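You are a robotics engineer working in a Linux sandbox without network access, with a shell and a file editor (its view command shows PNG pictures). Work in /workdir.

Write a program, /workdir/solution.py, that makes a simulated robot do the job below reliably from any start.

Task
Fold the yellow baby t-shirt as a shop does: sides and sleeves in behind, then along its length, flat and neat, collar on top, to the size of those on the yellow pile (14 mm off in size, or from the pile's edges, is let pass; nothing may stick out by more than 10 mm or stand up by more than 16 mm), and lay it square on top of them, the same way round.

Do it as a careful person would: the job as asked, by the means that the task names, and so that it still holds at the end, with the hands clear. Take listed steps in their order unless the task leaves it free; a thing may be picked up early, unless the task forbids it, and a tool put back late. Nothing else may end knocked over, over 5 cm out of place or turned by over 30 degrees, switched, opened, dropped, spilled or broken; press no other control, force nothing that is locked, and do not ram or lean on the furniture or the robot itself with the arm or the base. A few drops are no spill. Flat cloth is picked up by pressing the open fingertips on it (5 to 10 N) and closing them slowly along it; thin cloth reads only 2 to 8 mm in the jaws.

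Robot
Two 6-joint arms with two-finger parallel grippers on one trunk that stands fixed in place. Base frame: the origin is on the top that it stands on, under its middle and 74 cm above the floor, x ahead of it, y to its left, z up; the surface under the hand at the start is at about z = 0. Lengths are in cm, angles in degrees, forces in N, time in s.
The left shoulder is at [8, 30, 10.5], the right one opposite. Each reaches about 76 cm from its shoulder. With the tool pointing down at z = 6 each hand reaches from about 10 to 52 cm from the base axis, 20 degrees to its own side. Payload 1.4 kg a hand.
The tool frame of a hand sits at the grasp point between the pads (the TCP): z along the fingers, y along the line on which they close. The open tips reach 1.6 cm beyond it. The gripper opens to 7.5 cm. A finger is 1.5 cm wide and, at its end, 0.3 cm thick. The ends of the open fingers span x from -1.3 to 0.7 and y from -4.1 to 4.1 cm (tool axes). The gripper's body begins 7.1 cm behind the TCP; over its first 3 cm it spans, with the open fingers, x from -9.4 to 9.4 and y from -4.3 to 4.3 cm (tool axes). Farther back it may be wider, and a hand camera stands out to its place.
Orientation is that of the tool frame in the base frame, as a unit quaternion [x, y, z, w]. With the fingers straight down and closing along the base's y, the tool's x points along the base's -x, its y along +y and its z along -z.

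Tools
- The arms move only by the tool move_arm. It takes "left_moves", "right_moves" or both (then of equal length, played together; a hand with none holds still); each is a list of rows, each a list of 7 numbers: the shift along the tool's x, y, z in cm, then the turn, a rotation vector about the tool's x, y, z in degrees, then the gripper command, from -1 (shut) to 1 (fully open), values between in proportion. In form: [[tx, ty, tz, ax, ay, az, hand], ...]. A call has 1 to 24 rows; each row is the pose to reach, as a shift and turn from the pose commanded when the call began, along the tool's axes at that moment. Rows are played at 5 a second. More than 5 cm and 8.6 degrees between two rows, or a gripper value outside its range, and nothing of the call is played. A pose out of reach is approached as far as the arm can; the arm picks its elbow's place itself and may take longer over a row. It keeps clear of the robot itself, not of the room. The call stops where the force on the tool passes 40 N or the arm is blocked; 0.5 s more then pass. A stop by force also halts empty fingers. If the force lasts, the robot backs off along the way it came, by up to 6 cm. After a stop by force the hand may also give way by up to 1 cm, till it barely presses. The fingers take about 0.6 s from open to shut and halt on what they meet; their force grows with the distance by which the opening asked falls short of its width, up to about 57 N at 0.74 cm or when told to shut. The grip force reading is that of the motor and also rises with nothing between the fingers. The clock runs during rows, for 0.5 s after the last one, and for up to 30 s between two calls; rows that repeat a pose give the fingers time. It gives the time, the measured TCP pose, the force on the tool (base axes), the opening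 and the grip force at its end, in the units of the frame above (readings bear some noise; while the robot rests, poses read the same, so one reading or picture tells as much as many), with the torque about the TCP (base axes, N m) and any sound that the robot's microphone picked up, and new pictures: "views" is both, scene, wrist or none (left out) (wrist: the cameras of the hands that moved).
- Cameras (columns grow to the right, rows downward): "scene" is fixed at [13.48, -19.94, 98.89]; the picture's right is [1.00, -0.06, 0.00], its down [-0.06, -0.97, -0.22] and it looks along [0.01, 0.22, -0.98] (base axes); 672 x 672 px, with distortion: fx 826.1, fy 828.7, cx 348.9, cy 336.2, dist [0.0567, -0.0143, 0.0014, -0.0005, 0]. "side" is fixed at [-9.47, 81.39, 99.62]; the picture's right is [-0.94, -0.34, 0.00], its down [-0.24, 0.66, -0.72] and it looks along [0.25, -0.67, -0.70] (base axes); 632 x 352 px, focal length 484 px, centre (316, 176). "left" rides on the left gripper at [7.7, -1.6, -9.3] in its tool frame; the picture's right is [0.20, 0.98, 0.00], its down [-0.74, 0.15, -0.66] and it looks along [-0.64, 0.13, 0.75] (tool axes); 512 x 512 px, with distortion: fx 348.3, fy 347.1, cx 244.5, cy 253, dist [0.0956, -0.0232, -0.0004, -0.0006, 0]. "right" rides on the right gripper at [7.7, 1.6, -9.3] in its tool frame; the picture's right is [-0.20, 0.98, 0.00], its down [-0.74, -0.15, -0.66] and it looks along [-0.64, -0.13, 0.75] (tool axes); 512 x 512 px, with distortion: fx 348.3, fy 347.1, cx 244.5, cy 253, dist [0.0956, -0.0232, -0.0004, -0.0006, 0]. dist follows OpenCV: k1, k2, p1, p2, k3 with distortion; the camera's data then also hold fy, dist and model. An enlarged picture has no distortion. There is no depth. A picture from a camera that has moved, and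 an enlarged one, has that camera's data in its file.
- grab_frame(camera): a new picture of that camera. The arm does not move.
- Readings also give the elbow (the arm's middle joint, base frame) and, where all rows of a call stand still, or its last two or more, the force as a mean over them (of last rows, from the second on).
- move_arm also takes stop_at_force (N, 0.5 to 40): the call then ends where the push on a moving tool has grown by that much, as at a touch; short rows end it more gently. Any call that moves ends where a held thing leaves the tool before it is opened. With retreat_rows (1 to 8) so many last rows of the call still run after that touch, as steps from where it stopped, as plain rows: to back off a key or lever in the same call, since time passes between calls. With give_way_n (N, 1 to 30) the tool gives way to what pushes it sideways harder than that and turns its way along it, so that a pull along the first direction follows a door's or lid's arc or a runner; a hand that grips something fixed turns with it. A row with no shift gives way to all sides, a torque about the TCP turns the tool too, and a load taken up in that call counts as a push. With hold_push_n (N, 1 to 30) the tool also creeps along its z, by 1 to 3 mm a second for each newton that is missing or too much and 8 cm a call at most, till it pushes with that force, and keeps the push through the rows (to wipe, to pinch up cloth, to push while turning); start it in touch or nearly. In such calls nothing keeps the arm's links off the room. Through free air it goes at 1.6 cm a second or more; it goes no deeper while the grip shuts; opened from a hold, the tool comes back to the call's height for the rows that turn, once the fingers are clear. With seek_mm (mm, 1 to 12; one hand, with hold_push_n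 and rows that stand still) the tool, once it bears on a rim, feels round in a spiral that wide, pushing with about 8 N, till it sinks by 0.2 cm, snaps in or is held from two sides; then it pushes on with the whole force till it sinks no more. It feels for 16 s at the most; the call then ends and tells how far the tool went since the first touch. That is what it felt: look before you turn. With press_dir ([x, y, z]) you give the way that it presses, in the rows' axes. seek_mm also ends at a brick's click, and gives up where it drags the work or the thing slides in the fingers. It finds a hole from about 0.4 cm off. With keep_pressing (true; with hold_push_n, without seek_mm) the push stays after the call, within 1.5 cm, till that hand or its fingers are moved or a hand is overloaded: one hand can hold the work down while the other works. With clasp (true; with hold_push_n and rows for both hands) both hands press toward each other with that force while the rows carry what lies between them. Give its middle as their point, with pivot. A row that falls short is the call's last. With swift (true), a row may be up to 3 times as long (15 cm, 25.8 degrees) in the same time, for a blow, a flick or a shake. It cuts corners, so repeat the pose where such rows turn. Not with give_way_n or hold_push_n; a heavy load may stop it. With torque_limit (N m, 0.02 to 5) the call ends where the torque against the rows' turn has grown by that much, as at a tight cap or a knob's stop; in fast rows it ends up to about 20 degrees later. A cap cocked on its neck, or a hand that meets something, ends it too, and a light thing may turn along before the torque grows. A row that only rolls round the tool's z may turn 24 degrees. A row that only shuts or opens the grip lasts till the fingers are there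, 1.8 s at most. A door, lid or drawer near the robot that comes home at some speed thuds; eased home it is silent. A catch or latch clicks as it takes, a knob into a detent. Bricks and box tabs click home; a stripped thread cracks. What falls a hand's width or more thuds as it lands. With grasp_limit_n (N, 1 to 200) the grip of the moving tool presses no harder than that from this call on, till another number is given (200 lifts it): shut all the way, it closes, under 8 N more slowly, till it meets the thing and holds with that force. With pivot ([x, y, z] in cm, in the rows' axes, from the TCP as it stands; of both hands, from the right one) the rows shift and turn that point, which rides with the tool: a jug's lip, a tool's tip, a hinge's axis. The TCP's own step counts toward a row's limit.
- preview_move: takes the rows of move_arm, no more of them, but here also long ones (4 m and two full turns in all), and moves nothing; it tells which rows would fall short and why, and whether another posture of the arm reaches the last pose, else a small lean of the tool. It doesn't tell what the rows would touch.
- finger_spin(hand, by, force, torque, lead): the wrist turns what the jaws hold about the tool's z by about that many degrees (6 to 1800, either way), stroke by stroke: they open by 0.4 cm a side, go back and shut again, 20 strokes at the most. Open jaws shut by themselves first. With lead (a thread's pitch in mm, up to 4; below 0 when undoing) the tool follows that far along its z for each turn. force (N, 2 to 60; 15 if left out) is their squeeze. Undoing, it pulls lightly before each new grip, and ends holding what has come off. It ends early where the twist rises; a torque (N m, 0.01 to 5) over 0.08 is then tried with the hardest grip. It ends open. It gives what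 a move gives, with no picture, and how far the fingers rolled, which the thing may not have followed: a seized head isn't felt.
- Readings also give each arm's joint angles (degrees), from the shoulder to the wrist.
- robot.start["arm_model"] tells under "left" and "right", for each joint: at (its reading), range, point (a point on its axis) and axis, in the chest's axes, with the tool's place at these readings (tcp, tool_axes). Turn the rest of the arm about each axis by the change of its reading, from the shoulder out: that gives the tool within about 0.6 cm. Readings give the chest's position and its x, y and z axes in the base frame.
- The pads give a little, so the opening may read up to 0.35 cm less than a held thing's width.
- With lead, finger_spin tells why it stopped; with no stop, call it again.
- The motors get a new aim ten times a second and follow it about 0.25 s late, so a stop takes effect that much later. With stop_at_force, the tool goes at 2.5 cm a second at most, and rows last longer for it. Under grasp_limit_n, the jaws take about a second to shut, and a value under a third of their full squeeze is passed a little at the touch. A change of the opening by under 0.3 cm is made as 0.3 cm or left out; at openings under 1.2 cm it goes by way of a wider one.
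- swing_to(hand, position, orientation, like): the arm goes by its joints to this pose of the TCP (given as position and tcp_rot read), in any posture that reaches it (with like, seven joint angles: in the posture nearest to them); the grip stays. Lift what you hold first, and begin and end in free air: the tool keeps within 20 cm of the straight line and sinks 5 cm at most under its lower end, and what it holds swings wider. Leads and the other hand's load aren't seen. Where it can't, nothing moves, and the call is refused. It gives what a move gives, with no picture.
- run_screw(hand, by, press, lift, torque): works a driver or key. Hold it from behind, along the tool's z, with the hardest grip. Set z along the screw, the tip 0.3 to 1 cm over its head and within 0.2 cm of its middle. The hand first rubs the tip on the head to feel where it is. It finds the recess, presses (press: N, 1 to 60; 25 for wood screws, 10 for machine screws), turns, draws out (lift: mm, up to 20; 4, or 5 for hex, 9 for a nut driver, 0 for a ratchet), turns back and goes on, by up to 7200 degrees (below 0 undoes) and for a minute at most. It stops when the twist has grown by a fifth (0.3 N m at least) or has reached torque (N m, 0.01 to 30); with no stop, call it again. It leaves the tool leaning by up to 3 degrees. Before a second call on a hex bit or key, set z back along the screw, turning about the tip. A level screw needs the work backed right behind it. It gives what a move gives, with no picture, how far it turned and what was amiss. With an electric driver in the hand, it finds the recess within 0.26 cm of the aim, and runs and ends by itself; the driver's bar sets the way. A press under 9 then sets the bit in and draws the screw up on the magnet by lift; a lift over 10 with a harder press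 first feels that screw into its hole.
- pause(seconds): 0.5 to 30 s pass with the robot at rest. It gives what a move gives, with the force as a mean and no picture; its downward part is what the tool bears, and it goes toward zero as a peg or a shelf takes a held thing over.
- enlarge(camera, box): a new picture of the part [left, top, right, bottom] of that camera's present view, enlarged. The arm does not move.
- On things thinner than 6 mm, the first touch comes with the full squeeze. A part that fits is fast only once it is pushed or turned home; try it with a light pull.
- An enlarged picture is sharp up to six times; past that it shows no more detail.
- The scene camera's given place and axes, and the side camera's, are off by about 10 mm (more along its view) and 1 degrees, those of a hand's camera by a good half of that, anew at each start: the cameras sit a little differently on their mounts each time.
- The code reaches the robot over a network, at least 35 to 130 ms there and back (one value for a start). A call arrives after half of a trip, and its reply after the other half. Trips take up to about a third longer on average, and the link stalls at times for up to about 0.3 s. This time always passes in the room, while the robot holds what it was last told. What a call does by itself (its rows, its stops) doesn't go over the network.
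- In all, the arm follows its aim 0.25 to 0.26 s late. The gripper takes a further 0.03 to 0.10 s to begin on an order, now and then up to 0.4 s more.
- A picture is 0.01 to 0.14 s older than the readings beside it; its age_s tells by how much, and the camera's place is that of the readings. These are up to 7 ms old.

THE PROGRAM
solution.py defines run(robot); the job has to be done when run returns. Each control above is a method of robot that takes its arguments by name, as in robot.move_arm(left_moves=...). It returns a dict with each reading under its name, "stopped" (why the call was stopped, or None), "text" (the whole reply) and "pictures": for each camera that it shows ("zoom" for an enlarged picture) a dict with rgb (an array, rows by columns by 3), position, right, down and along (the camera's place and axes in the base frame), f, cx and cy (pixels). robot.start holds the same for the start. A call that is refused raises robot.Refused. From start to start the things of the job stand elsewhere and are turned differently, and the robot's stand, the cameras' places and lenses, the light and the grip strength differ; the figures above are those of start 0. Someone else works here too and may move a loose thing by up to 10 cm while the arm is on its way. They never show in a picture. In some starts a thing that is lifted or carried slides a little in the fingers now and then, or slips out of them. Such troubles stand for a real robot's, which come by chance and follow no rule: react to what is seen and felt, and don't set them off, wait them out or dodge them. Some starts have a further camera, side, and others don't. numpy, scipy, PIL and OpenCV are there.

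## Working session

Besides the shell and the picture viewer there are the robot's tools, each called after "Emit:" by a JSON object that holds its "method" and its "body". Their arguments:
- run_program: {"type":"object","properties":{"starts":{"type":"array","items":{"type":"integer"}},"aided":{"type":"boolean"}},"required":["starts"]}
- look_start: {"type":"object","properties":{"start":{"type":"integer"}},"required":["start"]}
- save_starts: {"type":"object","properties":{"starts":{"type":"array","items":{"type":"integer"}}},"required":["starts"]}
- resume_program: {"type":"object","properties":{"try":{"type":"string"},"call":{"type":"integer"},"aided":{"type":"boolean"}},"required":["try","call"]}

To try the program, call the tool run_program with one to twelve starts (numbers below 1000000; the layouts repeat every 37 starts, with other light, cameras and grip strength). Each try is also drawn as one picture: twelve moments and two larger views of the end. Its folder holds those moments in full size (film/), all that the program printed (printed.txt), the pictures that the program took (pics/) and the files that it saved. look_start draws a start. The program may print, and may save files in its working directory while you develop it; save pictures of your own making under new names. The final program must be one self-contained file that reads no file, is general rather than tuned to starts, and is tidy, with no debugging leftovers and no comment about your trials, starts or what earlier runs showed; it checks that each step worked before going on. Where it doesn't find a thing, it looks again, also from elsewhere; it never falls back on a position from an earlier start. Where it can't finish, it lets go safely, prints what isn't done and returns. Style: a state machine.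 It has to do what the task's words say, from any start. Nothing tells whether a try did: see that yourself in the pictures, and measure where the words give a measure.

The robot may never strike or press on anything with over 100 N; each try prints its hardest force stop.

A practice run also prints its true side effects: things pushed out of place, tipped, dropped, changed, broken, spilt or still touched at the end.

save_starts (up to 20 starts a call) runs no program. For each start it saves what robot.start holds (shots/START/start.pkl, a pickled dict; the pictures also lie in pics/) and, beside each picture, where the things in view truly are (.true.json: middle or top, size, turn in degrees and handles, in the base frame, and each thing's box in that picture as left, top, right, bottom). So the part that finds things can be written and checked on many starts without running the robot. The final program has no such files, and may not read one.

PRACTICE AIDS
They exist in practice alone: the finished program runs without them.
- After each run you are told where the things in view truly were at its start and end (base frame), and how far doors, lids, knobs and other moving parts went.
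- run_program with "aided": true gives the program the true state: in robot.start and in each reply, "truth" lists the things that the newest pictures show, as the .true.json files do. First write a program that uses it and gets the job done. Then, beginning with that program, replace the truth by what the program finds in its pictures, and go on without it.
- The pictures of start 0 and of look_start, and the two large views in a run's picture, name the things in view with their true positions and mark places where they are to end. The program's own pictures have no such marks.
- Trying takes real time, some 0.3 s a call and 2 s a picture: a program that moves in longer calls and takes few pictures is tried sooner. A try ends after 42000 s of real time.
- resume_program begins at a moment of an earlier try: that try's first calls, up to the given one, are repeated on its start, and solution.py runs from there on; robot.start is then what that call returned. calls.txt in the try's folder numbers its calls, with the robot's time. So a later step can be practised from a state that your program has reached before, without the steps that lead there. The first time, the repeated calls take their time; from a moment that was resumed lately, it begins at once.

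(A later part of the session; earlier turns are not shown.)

Emit:
{"method": "run_program", "body": {"starts": [4,9,16,21,36,2,3,7,14,25,32,35], "aided": true}}

```text
start 4: the program ran to its end; ended at 1201 s after 433 calls; force stops 0; side effects: tee pile was pushed out of place; picture: runs/118_start4/film.png
truly, at the start (base frame, cm): yellow baby t-shirt middle [19.4, -1.1, 1.7], its own corners (two of the hem, then the upper outer ends) [[20.6, 3.1, 0.2], [17.5, 0.3, 0.2], [26.6, -8.2, 0.2], [11.9, -2.3, 1.2]], the middle of its top edge [17.0, 7.4, 0.3], 35% lying open; folded baby t-shirt middle [24.2, -21.5, 5.0], turned -120.0 degrees; folded baby t-shirt middle [23.9, -22.5, 3.0], turned -119.0 degrees; folded baby t-shirt middle [24.7, -22.1, 1.0], turned -122.0 degrees; camomile sample pack middle [24.5, 54.5, 1.2], turned -88.0 degrees; aloe sample pack middle [5.5, 54.5, 1.2], turned -86.0 degrees
truly, at the end (base frame, cm): yellow baby t-shirt middle [38.0, 0.0, 1.3], its own corners (two of the hem, then the upper outer ends) [[42.0, -1.4, 2.1], [44.2, 2.9, 1.7], [41.9, -4.6, 1.6], [42.0, -1.1, 1.5]], the middle of its top edge [47.3, 1.6, 0.2], 27% lying open; folded baby t-shirt middle [30.9, -37.3, 3.0], turned -106.0 degrees; folded baby t-shirt middle [26.3, -35.1, 5.0], turned -109.0 degrees; folded baby t-shirt middle [31.8, -37.5, 1.0], turned -105.0 degrees; camomile sample pack middle [24.5, 54.5, 1.2], turned -88.0 degrees; rose sample pack middle [15.0, 54.5, 1.2], turned -95.0 degrees
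truly, parts that move: teal sample box inner wall turns from 90 (shut) to 0 (open) degrees: -0 at the start, -0 to -0 on the way, -0 at the end; teal sample box wall top turns from 90 (shut) to 0 (open) degrees: -0 at the start, -0 to -0 on the way, -0 at the end; teal sample box front wall turns from 90 (shut) to 0 (open) degrees: -0 at the start, -0 to -0 on the way, -0 at the end; teal sample box left front ear turns from 90 (shut) to 0 (open) degrees: -0 at the start, -0 to -0 on the way, -0 at the end; teal sample box right front ear turns from 90 (shut) to 0 (open) degrees: -0 at the start, -0 to -0 on the way, -0 at the end; teal sample box left side turns from 90 (shut) to 0 (open) degrees: 0 at the start, 0 to 0 on the way, 0 at the end; teal sample box right side turns from 90 (shut) to 0 (open) degrees: 0 at the start, 0 to 0 on the way, 0 at the end
fetch_pile: the pile is not found
fetch_pile: the pile is not found
fetch_pile: the pile is not found
fetch_pile: the pile is not found
put_back: a pose is out of reach

start 9: the program ran to its end; ended at 544 s after 206 calls; force stops 0; side effects: none; picture: runs/118_start9/film.png
truly, at the start (base frame, cm): yellow baby t-shirt middle [26.0, 23.7, 1.7], its own corners (two of the hem, then the upper outer ends) [[23.1, 20.5, 0.2], [27.1, 21.6, 0.2], [22.5, 33.2, 0.2], [33.3, 21.6, 1.2]], the middle of its top edge [24.5, 15.1, 0.3], 35% lying open; aloe sample pack middle [39.5, -34.5, 1.2], turned 94.0 degrees; rose sample pack middle [30.0, -34.5, 1.2], turned 85.0 degrees; camomile sample pack middle [20.5, -34.5, 1.2], turned 92.0 degrees; teal sample box inner wall middle [30.0, -48.2, 0.2], turned to -0.0 degrees (shut 90.0, open 0.0); teal sample box left front ear middle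 [42.6, -53.6, 0.2], turned to -0.0 degrees (shut 90.0, open 0.0); folded baby t-shirt middle [16.0, 50.4, 5.0], turned 90.0 degrees; folded baby t-shirt middle [15.7, 51.1, 3.0], turned 91.0 degrees; folded baby t-shirt middle [15.3, 50.7, 1.0], turned 88.0 degrees
truly, at the end (base frame, cm): yellow baby t-shirt middle [20.0, 51.5, 7.3], its own corners (two of the hem, then the upper outer ends) [[12.3, 47.8, 6.6], [16.5, 57.1, 6.5], [15.2, 50.2, 6.5], [19.3, 53.7, 7.5]], the middle of its top edge [11.1, 52.8, 6.8], 27% lying open; aloe sample pack middle [39.5, -34.5, 1.2], turned 94.0 degrees; rose sample pack middle [30.0, -34.5, 1.2], turned 85.0 degrees; camomile sample pack middle [20.5, -34.5, 1.2], turned 92.0 degrees; teal sample box inner wall middle [30.0, -48.2, 0.2], turned to -0.0 degrees (shut 90.0, open 0.0); teal sample box left front ear middle [42.6, -53.6, 0.2], turned to -0.0 degrees (shut 90.0, open 0.0); folded baby t-shirt middle [19.2, 51.2, 5.0], turned 84.0 degrees; folded baby t-shirt middle [18.9, 52.3, 3.0], turned 83.0 degrees; folded baby t-shirt middle [18.1, 52.4, 1.0], turned 77.0 degrees
truly, parts that move: teal sample box inner wall turns from 90 (shut) to 0 (open) degrees: -0 at the start, -0 to -0 on the way, -0 at the end; teal sample box left front ear turns from 90 (shut) to 0 (open) degrees: -0 at the start, -0 to -0 on the way, -0 at the end; teal sample box right front ear turns from 90 (shut) to 0 (open) degrees: -0 at the start, -0 to -0 on the way, -0 at the end; teal sample box front wall turns from 90 (shut) to 0 (open) degrees: -0 at the start, -0 to -0 on the way, -0 at the end; teal sample box right side turns from 90 (shut) to 0 (open) degrees: 0 at the start, 0 to 0 on the way, 0 at the end; teal sample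 box right back ear turns from 90 (shut) to 0 (open) degrees: 0 at the start, 0 to 0 on the way, 0 at the end; teal sample box back wall turns from 90 (shut) to 0 (open) degrees: -0 at the start, -0 to -0 on the way, -0 at the end; teal sample box right lid wing turns from 90 (shut) to 0 (open) degrees: 0 at the start, 0 to 0 on the way, 0 at the end

start 16: the program ran to its end; ended at 663 s after 255 calls; force stops 0; side effects: tee pile was pushed out of place; tee pile was pushed out of place; picture: runs/118_start16/film.png
truly, at the start (base frame, cm): yellow baby t-shirt middle [20.2, 4.6, 1.7], its own corners (two of the hem, then the upper outer ends) [[20.7, 8.9, 0.2], [18.1, 5.7, 0.2], [28.5, -1.2, 0.2], [13.0, 2.1, 1.2]], the middle of its top edge [16.5, 12.5, 0.3], 35% lying open; folded baby t-shirt middle [23.8, -21.9, 5.0], turned -61.0 degrees; folded baby t-shirt middle [24.3, -22.6, 3.0], turned -59.0 degrees; folded baby t-shirt middle [24.4, -21.6, 1.0], turned -62.0 degrees; camomile sample pack middle [24.5, 54.5, 1.2], turned -88.0 degrees; rose sample pack middle [15.0, 54.5, 1.2], turned -95.0 degrees; aloe sample pack middle [5.5, 54.5, 1.2], turned -86.0 degrees
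truly, at the end (base frame, cm): yellow baby t-shirt middle [19.5, 0.1, 1.1], its own corners (two of the hem, then the upper outer ends) [[14.0, 2.9, 1.3], [14.7, -4.7, 1.6], [16.5, 2.4, 1.0], [14.1, -3.5, 1.4]], the middle of its top edge [9.5, 0.5, 0.2], 30% lying open; folded baby t-shirt middle [39.1, -16.8, 3.0], turned -70.0 degrees; folded baby t-shirt middle [39.5, -16.0, 1.0], turned -72.0 degrees; folded baby t-shirt middle [38.1, -6.5, 3.9], turned -74.0 degrees; camomile sample pack middle [24.5, 54.5, 1.2], turned -88.0 degrees; rose sample pack middle [15.0, 54.5, 1.2], turned -95.0 degrees
truly, parts that move: teal sample box inner wall turns from 90 (shut) to 0 (open) degrees: -0 at the start, -0 to -0 on the way, -0 at the end; teal sample box wall top turns from 90 (shut) to 0 (open) degrees: -0 at the start, -0 to -0 on the way, -0 at the end; teal sample box front wall turns from 90 (shut) to 0 (open) degrees: -0 at the start, -0 to -0 on the way, -0 at the end; teal sample box right front ear turns from 90 (shut) to 0 (open) degrees: -0 at the start, -0 to -0 on the way, -0 at the end; teal sample box left front ear turns from 90 (shut) to 0 (open) degrees: -0 at the start, -0 to -0 on the way, -0 at the end; teal sample box right side turns from 90 (shut) to 0 (open) degrees: 0 at the start, 0 to 0 on the way, 0 at the end; teal sample box left side turns from 90 (shut) to 0 (open) degrees: 0 at the start, 0 to 0 on the way, 0 at the end
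fetch_pile: the pile is not found
fetch_pile: the pile is not found
fetch_pile: the pile is not found
fetch_pile: the pile is not found
put_back: the pile is not found
put_back: the pile is not found
put_back: the pile is not found
put_back: the pile is not found
Not done: the pile may be out of its place (the pile is not found).
Not done: the shirt does not lie folded and square on the pile.

start 21: the program ran to its end; ended at 626 s after 246 calls; force stops 0; side effects: none; picture: runs/118_start21/film.png
truly, at the start (base frame, cm): yellow baby t-shirt middle [18.8, 3.4, 1.7], its own corners (two of the hem, then the upper outer ends) [[15.7, 0.4, 0.2], [19.8, 1.3, 0.2], [15.9, 13.1, 0.2], [26.0, 0.9, 1.2]], the middle of its top edge [16.8, -5.1, 0.3], 35% lying open; folded baby t-shirt middle [25.3, 30.6, 5.0], turned 73.0 degrees; folded baby t-shirt middle [25.4, 32.2, 3.0], turned 74.0 degrees; folded baby t-shirt middle [24.8, 31.8, 1.0], turned 72.0 degrees; rose sample pack middle [25.0, -54.5, 1.2], turned 85.0 degrees; camomile sample pack middle [15.5, -54.5, 1.2], turned 92.0 degrees
truly, at the end (base frame, cm): yellow baby t-shirt middle [26.9, 30.3, 7.1], its own corners (two of the hem, then the upper outer ends) [[18.4, 29.5, 7.2], [21.8, 34.5, 6.8], [26.4, 28.9, 7.6], [24.2, 33.6, 6.8]], the middle of its top edge [21.5, 35.3, 7.0], 28% lying open; folded baby t-shirt middle [25.4, 31.1, 5.0], turned 72.0 degrees; folded baby t-shirt middle [25.5, 31.8, 3.0], turned 72.0 degrees; folded baby t-shirt middle [24.9, 31.0, 1.0], turned 69.0 degrees; rose sample pack middle [25.0, -54.5, 1.2], turned 85.0 degrees; camomile sample pack middle [15.5, -54.5, 1.2], turned 92.0 degrees

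start 36: the program ran to its end; ended at 1152 s after 443 calls; force stops 1, the hardest at 40 N; side effects: none; picture: runs/118_start36/film.png
truly, at the start (base frame, cm): yellow baby t-shirt middle [17.8, -1.2, 1.7], its own corners (two of the hem, then the upper outer ends) [[14.4, -3.8, 0.2], [18.5, -3.5, 0.2], [16.1, 8.8, 0.2], [24.6, -4.6, 1.2]], the middle of its top edge [14.7, -9.4, 0.3], 35% lying open; folded baby t-shirt middle [25.9, 29.5, 5.0], turned 98.0 degrees; folded baby t-shirt middle [25.5, 29.7, 3.0], turned 100.0 degrees; folded baby t-shirt middle [25.0, 29.0, 1.0], turned 97.0 degrees; aloe sample pack middle [29.5, -49.5, 1.2], turned 94.0 degrees; rose sample pack middle [20.0, -49.5, 1.2], turned 85.0 degrees; camomile sample pack middle [10.5, -49.5, 1.2], turned 92.0 degrees; teal sample box inner wall middle [20.0, -63.2, 0.2], turned to -0.0 degrees (shut 90.0, open 0.0); teal sample box left front ear middle [32.6, -68.6, 0.2], turned to -0.0 degrees (shut 90.0, open 0.0); teal sample box wall top middle [20.0, -65.9, 0.2], turned to -0.0 degrees (shut 90.0, open 0.0)
truly, at the end (base frame, cm): yellow baby t-shirt middle [33.9, -4.1, -0.4], its own corners (two of the hem, then the upper outer ends) [[17.3, -6.3, 0.7], [18.0, -3.5, 0.6], [43.8, -7.5, -1.6], [42.1, -4.5, -3.9]], the middle of its top edge [39.8, -4.3, -8.6], 44% lying open; folded baby t-shirt middle [24.6, 31.4, 5.0], turned 87.0 degrees; folded baby t-shirt middle [24.0, 30.8, 3.0], turned 92.0 degrees; folded baby t-shirt middle [23.8, 30.4, 1.0], turned 90.0 degrees; aloe sample pack middle [29.5, -49.5, 1.2], turned 94.0 degrees; rose sample pack middle [20.0, -49.5, 1.2], turned 85.0 degrees; camomile sample pack middle [10.5, -49.5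, 1.2], turned 92.0 degrees; teal sample box left front ear middle [32.6, -68.6, 0.2], turned to -0.0 degrees (shut 90.0, open 0.0)
truly, parts that move: teal sample box inner wall turns from 90 (shut) to 0 (open) degrees: -0 at the start, -0 to -0 on the way, -0 at the end; teal sample box left front ear turns from 90 (shut) to 0 (open) degrees: -0 at the start, -0 to -0 on the way, -0 at the end; teal sample box wall top turns from 90 (shut) to 0 (open) degrees: -0 at the start, -0 to -0 on the way, -0 at the end; teal sample box front wall turns from 90 (shut) to 0 (open) degrees: -0 at the start, -0 to -0 on the way, -0 at the end; teal sample box right front ear turns from 90 (shut) to 0 (open) degrees: -0 at the start, -0 to -0 on the way, -0 at the end; teal sample box right side turns from 90 (shut) to 0 (open) degrees: 0 at the start, 0 to 0 on the way, 0 at the end; teal sample box left side turns from 90 (shut) to 0 (open) degrees: 0 at the start, 0 to 0 on the way, 0 at the end
fold_length: stopped in row 4 (left hand): the force on the tool passed its limit at 40 N (the readings are from after the stop); the commanded pose is now the measured one
smooth: no clear path for the arms
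smooth: no clear path for the arms
smooth: no clear path for the arms
smooth: no clear path for the arms
spread: the fingers do not get hold of the cloth

start 2: the program ran to its end; ended at 704 s after 290 calls; force stops 0; side effects: tee pile was pushed out of place; tee pile was pushed out of place; picture: runs/118_start2/film.png
truly, at the start (base frame, cm): yellow baby t-shirt middle [17.6, 3.3, 1.7], its own corners (two of the hem, then the upper outer ends) [[20.8, 6.2, 0.2], [16.8, 5.5, 0.2], [20.2, -6.5, 0.2], [10.6, 6.1, 1.2]], the middle of its top edge [20.0, 11.7, 0.3], 35% lying open; folded baby t-shirt middle [23.2, -32.2, 5.0], turned -67.0 degrees; folded baby t-shirt middle [23.6, -32.5, 3.0], turned -66.0 degrees; folded baby t-shirt middle [23.9, -31.6, 1.0], turned -68.0 degrees; camomile sample pack middle [24.5, 54.5, 1.2], turned -88.0 degrees; aloe sample pack middle [5.5, 54.5, 1.2], turned -86.0 degrees
truly, at the end (base frame, cm): yellow baby t-shirt middle [19.4, 0.0, 1.1], its own corners (two of the hem, then the upper outer ends) [[14.1, 3.6, 1.6], [13.8, -3.5, 2.1], [15.0, 3.8, 1.4], [14.8, -3.9, 0.5]], the middle of its top edge [9.5, 0.2, 0.3], 29% lying open; folded baby t-shirt middle [35.5, -24.7, 3.0], turned -80.0 degrees; folded baby t-shirt middle [36.0, -24.1, 1.0], turned -83.0 degrees; folded baby t-shirt middle [37.2, -12.9, 3.6], turned -82.0 degrees; camomile sample pack middle [24.5, 54.5, 1.2], turned -88.0 degrees; rose sample pack middle [15.0, 54.5, 1.2], turned -95.0 degrees; aloe sample pack middle [5.5, 54.5, 1.2], turned -86.0 degrees
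truly, parts that move: teal sample box inner wall turns from 90 (shut) to 0 (open) degrees: -0 at the start, -0 to -0 on the way, -0 at the end; teal sample box wall top turns from 90 (shut) to 0 (open) degrees: -0 at the start, -0 to -0 on the way, -0 at the end; teal sample box front wall turns from 90 (shut) to 0 (open) degrees: -0 at the start, -0 to -0 on the way, -0 at the end; teal sample box left front ear turns from 90 (shut) to 0 (open) degrees: -0 at the start, -0 to -0 on the way, -0 at the end; teal sample box right front ear turns from 90 (shut) to 0 (open) degrees: -0 at the start, -0 to -0 on the way, -0 at the end; teal sample box left side turns from 90 (shut) to 0 (open) degrees: 0 at the start, 0 to 0 on the way, 0 at the end; teal sample box right side turns from 90 (shut) to 0 (open) degrees: 0 at the start, 0 to 0 on the way, 0 at the end
fetch_pile: the pile is not found
fetch_pile: the pile is not found
fetch_pile: the pile is not found
fetch_pile: the pile is not found
put_back: the pile is not found
put_back: the pile is not found
put_back: the pile is not found
put_back: the pile is not found
Not done: the pile may be out of its place (the pile is not found).
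Not done: the shirt does not lie folded and square on the pile.

start 3: the program ran to its end; ended at 628 s after 232 calls; force stops 0; side effects: none; picture: runs/118_start3/film.png
truly, at the start (base frame, cm): yellow baby t-shirt middle [23.9, 11.0, 1.7], its own corners (two of the hem, then the upper outer ends) [[22.2, 7.0, 0.2], [25.6, 9.3, 0.2], [17.5, 18.8, 0.2], [31.5, 11.3, 1.2]], the middle of its top edge [25.3, 2.3, 0.3], 35% lying open; folded baby t-shirt middle [33.9, 40.0, 5.0], turned 125.0 degrees; aloe sample pack middle [39.5, -39.5, 1.2], turned 94.0 degrees; folded baby t-shirt middle [33.5, 40.7, 3.0], turned 126.0 degrees; folded baby t-shirt middle [33.3, 39.9, 1.0], turned 123.0 degrees; rose sample pack middle [30.0, -39.5, 1.2], turned 85.0 degrees
truly, at the end (base frame, cm): yellow baby t-shirt middle [31.5, 38.4, 7.2], its own corners (two of the hem, then the upper outer ends) [[25.5, 34.1, 7.0], [25.1, 37.6, 7.0], [33.5, 37.2, 7.2], [25.8, 40.0, 7.0]], the middle of its top edge [23.5, 36.4, 6.4], 26% lying open; folded baby t-shirt middle [30.5, 37.7, 5.0], turned 111.0 degrees; folded baby t-shirt middle [30.3, 37.2, 3.0], turned 114.0 degrees; aloe sample pack middle [39.5, -39.5, 1.2], turned 94.0 degrees; folded baby t-shirt middle [30.0, 36.7, 1.0], turned 111.0 degrees; rose sample pack middle [30.0, -39.5, 1.2], turned 85.0 degrees; camomile sample pack middle [20.5, -39.5, 1.2], turned 92.0 degrees

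start 7: the program ran to its end; ended at 1034 s after 376 calls; force stops 3, the hardest at 51 N; side effects: none; picture: runs/118_start7/film.png
truly, at the start (base frame, cm): yellow baby t-shirt middle [26.4, 19.8, 1.7], its own corners (two of the hem, then the upper outer ends) [[25.0, 15.7, 0.2], [28.2, 18.3, 0.2], [19.3, 27.1, 0.2], [33.9, 20.8, 1.2]], the middle of its top edge [28.5, 11.3, 0.3], 35% lying open; aloe sample pack middle [34.5, -34.5, 1.2], turned 94.0 degrees; rose sample pack middle [25.0, -34.5, 1.2], turned 85.0 degrees; camomile sample pack middle [15.5, -34.5, 1.2], turned 92.0 degrees; folded baby t-shirt middle [19.2, 50.3, 5.0], turned 103.0 degrees; folded baby t-shirt middle [18.8, 50.5, 3.0], turned 105.0 degrees; folded baby t-shirt middle [18.4, 49.7, 1.0], turned 102.0 degrees
truly, at the end (base frame, cm): yellow baby t-shirt middle [33.2, -3.2, 0.9], its own corners (two of the hem, then the upper outer ends) [[16.5, -3.6, 0.6], [16.3, -2.8, 1.8], [43.0, -6.1, 3.6], [39.8, -2.1, 1.0]], the middle of its top edge [47.9, -2.8, -1.7], 48% lying open; aloe sample pack middle [34.5, -34.5, 1.2], turned 94.0 degrees; rose sample pack middle [25.0, -34.5, 1.2], turned 85.0 degrees; camomile sample pack middle [15.5, -34.5, 1.2], turned 92.0 degrees
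truly, parts that move: teal sample box inner wall turns from 90 (shut) to 0 (open) degrees: -0 at the start, -0 to -0 on the way, -0 at the end; teal sample box front wall turns from 90 (shut) to 0 (open) degrees: -0 at the start, -0 to -0 on the way, -0 at the end; teal sample box left front ear turns from 90 (shut) to 0 (open) degrees: -0 at the start, -0 to -0 on the way, -0 at the end; teal sample box left side turns from 90 (shut) to 0 (open) degrees: 0 at the start, 0 to 0 on the way, 0 at the end; teal sample box left back ear turns from 90 (shut) to 0 (open) degrees: 0 at the start, 0 to 0 on the way, 0 at the end; teal sample box wall top turns from 90 (shut) to 0 (open) degrees: -0 at the start, -0 to -0 on the way, -0 at the end; teal sample box right front ear turns from 90 (shut) to 0 (open) degrees: -0 at the start, -0 to -0 on the way, -0 at the end; teal sample box right side turns from 90 (shut) to 0 (open) degrees: 0 at the start, 0 to 0 on the way, 0 at the end
turn_packet: the folded shirt measures 13.9 by 18.6 cm
spread: stopped in row 17 (left hand): the force on the tool changed by as much as was asked; the commanded pose now lies on the row's line, as far along as the tool got
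letting go: stopped in row 12 (left hand): the force on the tool passed its limit at 43 N (the readings are from after the stop); the commanded pose is now the measured one
letting go: stopped in row 7 (right hand): the force on the tool passed its limit at 40 N (the readings are from after the stop); the commanded pose is now the measured one
look_over: stopped in row 10 (right hand): the force on the tool passed its limit at 51 N (the readings are from after the stop); the commanded pose is now the measured one
press_sides: a pose is out of reach
check_sides: stopped in row 1 (left hand): the arm was blocked (arm near the other arm); the commanded pose is now the measured one
check_sides: stopped in row 2 (left hand): the arm was blocked (arm near the other arm); the commanded pose is now the measured one
check_sides: stopped in row 2 (left hand): the arm was blocked (arm near the other arm); the commanded pose is now the measured one

start 14: the program ran to its end; ended at 1018 s after 381 calls; force stops 0; side effects: none; picture: runs/118_start14/film.png
truly, at the start (base frame, cm): yellow baby t-shirt middle [29.6, 6.1, 1.7], its own corners (two of the hem, then the upper outer ends) [[26.2, 3.5, 0.2], [30.3, 3.8, 0.2], [27.9, 16.1, 0.2], [36.4, 2.7, 1.2]], the middle of its top edge [26.5, -2.1, 0.3], 35% lying open; folded baby t-shirt middle [34.0, 40.0, 5.0], turned 84.0 degrees; folded baby t-shirt middle [33.9, 41.1, 3.0], turned 85.0 degrees; folded baby t-shirt middle [33.4, 40.8, 1.0], turned 82.0 degrees; aloe sample pack middle [39.5, -44.5, 1.2], turned 94.0 degrees; rose sample pack middle [30.0, -44.5, 1.2], turned 85.0 degrees; camomile sample pack middle [20.5, -44.5, 1.2], turned 92.0 degrees; teal sample box inner wall middle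 [30.0, -58.2, 0.2], turned to -0.0 degrees (shut 90.0, open 0.0); teal sample box wall top middle [30.0, -60.9, 0.2], turned to -0.0 degrees (shut 90.0, open 0.0); teal sample box left front ear middle [42.6, -63.6, 0.2], turned to -0.0 degrees (shut 90.0, open 0.0); teal sample box front wall middle [30.0, -63.7, 0.2], turned to -0.0 degrees (shut 90.0, open 0.0)
truly, at the end (base frame, cm): yellow baby t-shirt middle [32.3, 1.7, 1.0], its own corners (two of the hem, then the upper outer ends) [[15.1, 2.2, 0.9], [16.8, 6.8, 0.4], [43.2, -1.4, 2.1], [42.5, 3.1, 1.7]], the middle of its top edge [47.0, 2.6, 0.7], 46% lying open; folded baby t-shirt middle [34.1, 38.8, 5.0], turned 75.0 degrees; folded baby t-shirt middle [32.7, 39.9, 3.0], turned 80.0 degrees; folded baby t-shirt middle [31.7, 40.3, 1.0], turned 77.0 degrees; aloe sample pack middle [39.5, -44.5, 1.2], turned 94.0 degrees; rose sample pack middle [30.0, -44.5, 1.2], turned 85.0 degrees; camomile sample pack middle [20.5, -44.5, 1.2], turned 92.0 degrees; teal sample box inner wall middle [30.0, -58.2, 0.2], turned to -0.0 degrees (shut 90.0, open 0.0); teal sample box wall top middle [30.0, -60.9, 0.2], turned to -0.0 degrees (shut 90.0, open 0.0); teal sample box left front ear middle [42.6, -63.6, 0.2], turned to -0.0 degrees (shut 90.0, open 0.0); teal sample box front wall middle [30.0, -63.7, 0.2], turned to -0.0 degrees (shut 90.0, open 0.0)
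truly, parts that move: teal sample box inner wall turns from 90 (shut) to 0 (open) degrees: -0 at the start, -0 to -0 on the way, -0 at the end; teal sample box wall top turns from 90 (shut) to 0 (open) degrees: -0 at the start, -0 to -0 on the way, -0 at the end; teal sample box left front ear turns from 90 (shut) to 0 (open) degrees: -0 at the start, -0 to -0 on the way, -0 at the end; teal sample box front wall turns from 90 (shut) to 0 (open) degrees: -0 at the start, -0 to -0 on the way, -0 at the end; teal sample box right side turns from 90 (shut) to 0 (open) degrees: 0 at the start, 0 to 0 on the way, 0 at the end; teal sample box right back ear turns from 90 (shut) to 0 (open) degrees: 0 at the start, 0 to 0 on the way, 0 at the end; teal sample box left side turns from 90 (shut) to 0 (open) degrees: 0 at the start, 0 to 0 on the way, 0 at the end; teal sample box back wall turns from 90 (shut) to 0 (open) degrees: -0 at the start, -0 to -0 on the way, -0 at the end
turn_over: stopped in row 4 (right hand): the arm was blocked; the commanded pose is now the measured one
square_up: the shirt does not lie square on the pile
spread: the fingers do not get hold of the cloth
spread: the fingers do not get hold of the cloth

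start 25: the program ran to its end; ended at 570 s after 223 calls; force stops 0; side effects: none; picture: runs/118_start25/film.png
truly, at the start (base frame, cm): yellow baby t-shirt middle [33.2, 16.7, 1.7], its own corners (two of the hem, then the upper outer ends) [[30.5, 13.3, 0.2], [34.4, 14.7, 0.2], [29.0, 25.9, 0.2], [40.6, 15.1, 1.2]], the middle of its top edge [32.3, 8.0, 0.3], 35% lying open; aloe sample pack middle [39.5, -39.5, 1.2], turned 94.0 degrees; rose sample pack middle [30.0, -39.5, 1.2], turned 85.0 degrees; folded baby t-shirt middle [23.2, 44.7, 5.0], turned 59.0 degrees; camomile sample pack middle [20.5, -39.5, 1.2], turned 92.0 degrees; folded baby t-shirt middle [23.5, 45.6, 3.0], turned 60.0 degrees; folded baby t-shirt middle [22.7, 45.2, 1.0], turned 57.0 degrees; teal sample box inner wall middle [30.0, -53.2, 0.2], turned to -0.0 degrees (shut 90.0, open 0.0); teal sample box wall top middle [30.0, -55.9, 0.2], turned to -0.0 degrees (shut 90.0, open 0.0); teal sample box left front ear middle [42.6, -58.6, 0.2], turned to -0.0 degrees (shut 90.0, open 0.0); teal sample box front wall middle [30.0, -58.7, 0.2], turned to -0.0 degrees (shut 90.0, open 0.0); teal sample box left side middle [42.6, -69.8, 0.2], turned to 0.0 degrees (shut 90.0, open 0.0); teal sample box middle [30.0, -69.8, 0.2], turned -180.0 degrees
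truly, at the end (base frame, cm): yellow baby t-shirt middle [25.8, 44.5, 7.2], its own corners (two of the hem, then the upper outer ends) [[20.7, 45.4, 6.6], [21.2, 48.9, 6.9], [22.8, 44.2, 7.2], [22.4, 49.2, 7.0]], the middle of its top edge [18.0, 49.4, 6.2], 28% lying open; aloe sample pack middle [39.5, -39.5, 1.2], turned 94.0 degrees; rose sample pack middle [30.0, -39.5, 1.2], turned 85.0 degrees; folded baby t-shirt middle [25.2, 44.9, 5.0], turned 63.0 degrees; folded baby t-shirt middle [25.3, 45.8, 3.0], turned 63.0 degrees; camomile sample pack middle [20.5, -39.5, 1.2], turned 92.0 degrees; folded baby t-shirt middle [24.5, 44.9, 1.0], turned 59.0 degrees; teal sample box inner wall middle [30.0, -53.2, 0.2], turned to -0.0 degrees (shut 90.0, open 0.0); teal sample box wall top middle [30.0, -55.9, 0.2], turned to -0.0 degrees (shut 90.0, open 0.0); teal sample box left front ear middle [42.6, -58.6, 0.2], turned to -0.0 degrees (shut 90.0, open 0.0); teal sample box front wall middle [30.0, -58.7, 0.2], turned to -0.0 degrees (shut 90.0, open 0.0); teal sample box left side middle [42.6, -69.8, 0.2], turned to 0.0 degrees (shut 90.0, open 0.0); teal sample box middle [30.0, -69.8, 0.2], turned -180.0 degrees
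truly, parts that move: teal sample box inner wall turns from 90 (shut) to 0 (open) degrees: -0 at the start, -0 to -0 on the way, -0 at the end; teal sample box wall top turns from 90 (shut) to 0 (open) degrees: -0 at the start, -0 to -0 on the way, -0 at the end; teal sample box left front ear turns from 90 (shut) to 0 (open) degrees: -0 at the start, -0 to -0 on the way, -0 at the end; teal sample box front wall turns from 90 (shut) to 0 (open) degrees: -0 at the start, -0 to -0 on the way, -0 at the end; teal sample box left side turns from 90 (shut) to 0 (open) degrees: 0 at the start, 0 to 0 on the way, 0 at the end; teal sample box right side turns from 90 (shut) to 0 (open) degrees: 0 at the start, 0 to 0 on the way, 0 at the end; teal sample box right back ear turns from 90 (shut) to 0 (open) degrees: 0 at the start, 0 to 0 on the way, 0 at the end; teal sample box back wall turns from 90 (shut) to 0 (open) degrees: -0 at the start, -0 to -0 on the way, -0 at the end

start 32: the program ran to its end; ended at 1268 s after 400 calls; force stops 0; side effects: none; picture: runs/118_start32/film.png
truly, at the start (base frame, cm): yellow baby t-shirt middle [17.2, 4.2, 1.7], its own corners (two of the hem, then the upper outer ends) [[20.4, 7.1, 0.2], [16.4, 6.4, 0.2], [19.8, -5.6, 0.2], [10.2, 7.0, 1.2]], the middle of its top edge [19.6, 12.6, 0.3], 35% lying open; folded baby t-shirt middle [25.6, -33.6, 5.0], turned -62.0 degrees; folded baby t-shirt middle [26.0, -34.1, 3.0], turned -61.0 degrees; folded baby t-shirt middle [26.2, -33.2, 1.0], turned -63.0 degrees; camomile sample pack middle [24.5, 54.5, 1.2], turned -88.0 degrees; rose sample pack middle [15.0, 54.5, 1.2], turned -95.0 degrees; aloe sample pack middle [5.5, 54.5, 1.2], turned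 -86.0 degrees
truly, at the end (base frame, cm): yellow baby t-shirt middle [26.2, 0.5, 0.6], its own corners (two of the hem, then the upper outer ends) [[41.2, 12.0, 0.2], [40.1, -11.3, 0.9], [22.9, -18.9, 0.7], [21.0, 21.0, 1.2]], the middle of its top edge [27.8, 1.6, 0.7], 67% lying open; folded baby t-shirt middle [28.6, -32.5, 3.0], turned -67.0 degrees; folded baby t-shirt middle [25.6, -34.1, 5.0], turned -67.0 degrees; folded baby t-shirt middle [28.9, -32.0, 1.0], turned -71.0 degrees; camomile sample pack middle [24.5, 54.5, 1.2], turned -88.0 degrees; rose sample pack middle [15.0, 54.5, 1.2], turned -95.0 degrees
truly, parts that move: teal sample box inner wall turns from 90 (shut) to 0 (open) degrees: -0 at the start, -0 to -0 on the way, -0 at the end; teal sample box wall top turns from 90 (shut) to 0 (open) degrees: -0 at the start, -0 to -0 on the way, -0 at the end; teal sample box front wall turns from 90 (shut) to 0 (open) degrees: -0 at the start, -0 to -0 on the way, -0 at the end; teal sample box left front ear turns from 90 (shut) to 0 (open) degrees: -0 at the start, -0 to -0 on the way, -0 at the end; teal sample box left side turns from 90 (shut) to 0 (open) degrees: 0 at the start, 0 to 0 on the way, 0 at the end; teal sample box right side turns from 90 (shut) to 0 (open) degrees: 0 at the start, 0 to 0 on the way, 0 at the end
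square_up: the shirt does not lie square on the pile

start 35: the program ran to its end; ended at 1327 s after 478 calls; force stops 0; side effects: none; picture: runs/118_start35/film.png
truly, at the start (base frame, cm): yellow baby t-shirt middle [23.1, 22.8, 1.7], its own corners (two of the hem, then the upper outer ends) [[20.1, 19.6, 0.2], [24.1, 20.7, 0.2], [19.8, 32.4, 0.2], [30.3, 20.5, 1.2]], the middle of its top edge [21.3, 14.2, 0.3], 35% lying open; aloe sample pack middle [34.5, -34.5, 1.2], turned 94.0 degrees; rose sample pack middle [25.0, -34.5, 1.2], turned 85.0 degrees; teal sample box inner wall middle [25.0, -48.2, 0.2], turned to -0.0 degrees (shut 90.0, open 0.0); camomile sample pack middle [15.5, -34.5, 1.2], turned 92.0 degrees; teal sample box wall top middle [25.0, -50.9, 0.2], turned to -0.0 degrees (shut 90.0, open 0.0); folded baby t-shirt middle [21.1, 52.3, 5.0], turned 83.0 degrees; teal sample box front wall middle [25.0, -53.7, 0.2], turned to -0.0 degrees (shut 90.0, open 0.0); folded baby t-shirt middle [21.1, 53.5, 3.0], turned 84.0 degrees; folded baby t-shirt middle [20.5, 53.1, 1.0], turned 81.0 degrees; teal sample box left side middle [37.6, -64.8, 0.2], turned to 0.0 degrees (shut 90.0, open 0.0); teal sample box right front ear middle [12.4, -53.6, 0.2], turned to -0.0 degrees (shut 90.0, open 0.0); teal sample box middle [25.0, -64.8, 0.2], turned -180.0 degrees
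truly, at the end (base frame, cm): yellow baby t-shirt middle [30.1, -0.6, 0.5], its own corners (two of the hem, then the upper outer ends) [[12.6, -13.0, 1.2], [12.1, 12.0, 0.8], [34.9, 16.2, 0.6], [37.6, -20.2, 0.4]], the middle of its top edge [46.2, -0.1, 0.1], 95% lying open; aloe sample pack middle [34.5, -34.5, 1.2], turned 94.0 degrees; rose sample pack middle [25.0, -34.5, 1.2], turned 85.0 degrees; teal sample box inner wall middle [25.0, -48.2, 0.2], turned to -0.0 degrees (shut 90.0, open 0.0); teal sample box left front ear middle [37.6, -53.6, 0.2], turned to -0.0 degrees (shut 90.0, open 0.0); camomile sample pack middle [15.5, -34.5, 1.2], turned 92.0 degrees; teal sample box wall top middle [25.0, -50.9, 0.2], turned to -0.0 degrees (shut 90.0, open 0.0); folded baby t-shirt middle [21.1, 52.3, 5.0], turned 83.0 degrees; teal sample box front wall middle [25.0, -53.7, 0.2], turned to -0.0 degrees (shut 90.0, open 0.0); folded baby t-shirt middle [21.1, 53.5, 3.0], turned 84.0 degrees; folded baby t-shirt middle [20.5, 53.1, 1.0], turned 81.0 degrees; teal sample box left side middle [37.6, -64.8, 0.2], turned to 0.0 degrees (shut 90.0, open 0.0); teal sample box right front ear middle [12.4, -53.6, 0.2], turned to -0.0 degrees (shut 90.0, open 0.0); teal sample box middle [25.0, -64.8, 0.2], turned -180.0 degrees
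truly, parts that move: teal sample box inner wall turns from 90 (shut) to 0 (open) degrees: -0 at the start, -0 to -0 on the way, -0 at the end; teal sample box wall top turns from 90 (shut) to 0 (open) degrees: -0 at the start, -0 to -0 on the way, -0 at the end; teal sample box front wall turns from 90 (shut) to 0 (open) degrees: -0 at the start, -0 to -0 on the way, -0 at the end; teal sample box left side turns from 90 (shut) to 0 (open) degrees: 0 at the start, 0 to 0 on the way, 0 at the end; teal sample box right front ear turns from 90 (shut) to 0 (open) degrees: -0 at the start, -0 to -0 on the way, -0 at the end; teal sample box right side turns from 90 (shut) to 0 (open) degrees: 0 at the start, 0 to 0 on the way, 0 at the end; teal sample box right back ear turns from 90 (shut) to 0 (open) degrees: 0 at the start, 0 to 0 on the way, 0 at the end; teal sample box back wall turns from 90 (shut) to 0 (open) degrees: -0 at the start, -0 to -0 on the way, -0 at the end
turn_over: a pose is out of reach
turn_over: the fingers do not get hold of the cloth
turn_over: a pose is out of reach
turn_over: stopped in row 8 (right hand): the held thing left the tool; the commanded pose is now the measured one
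```

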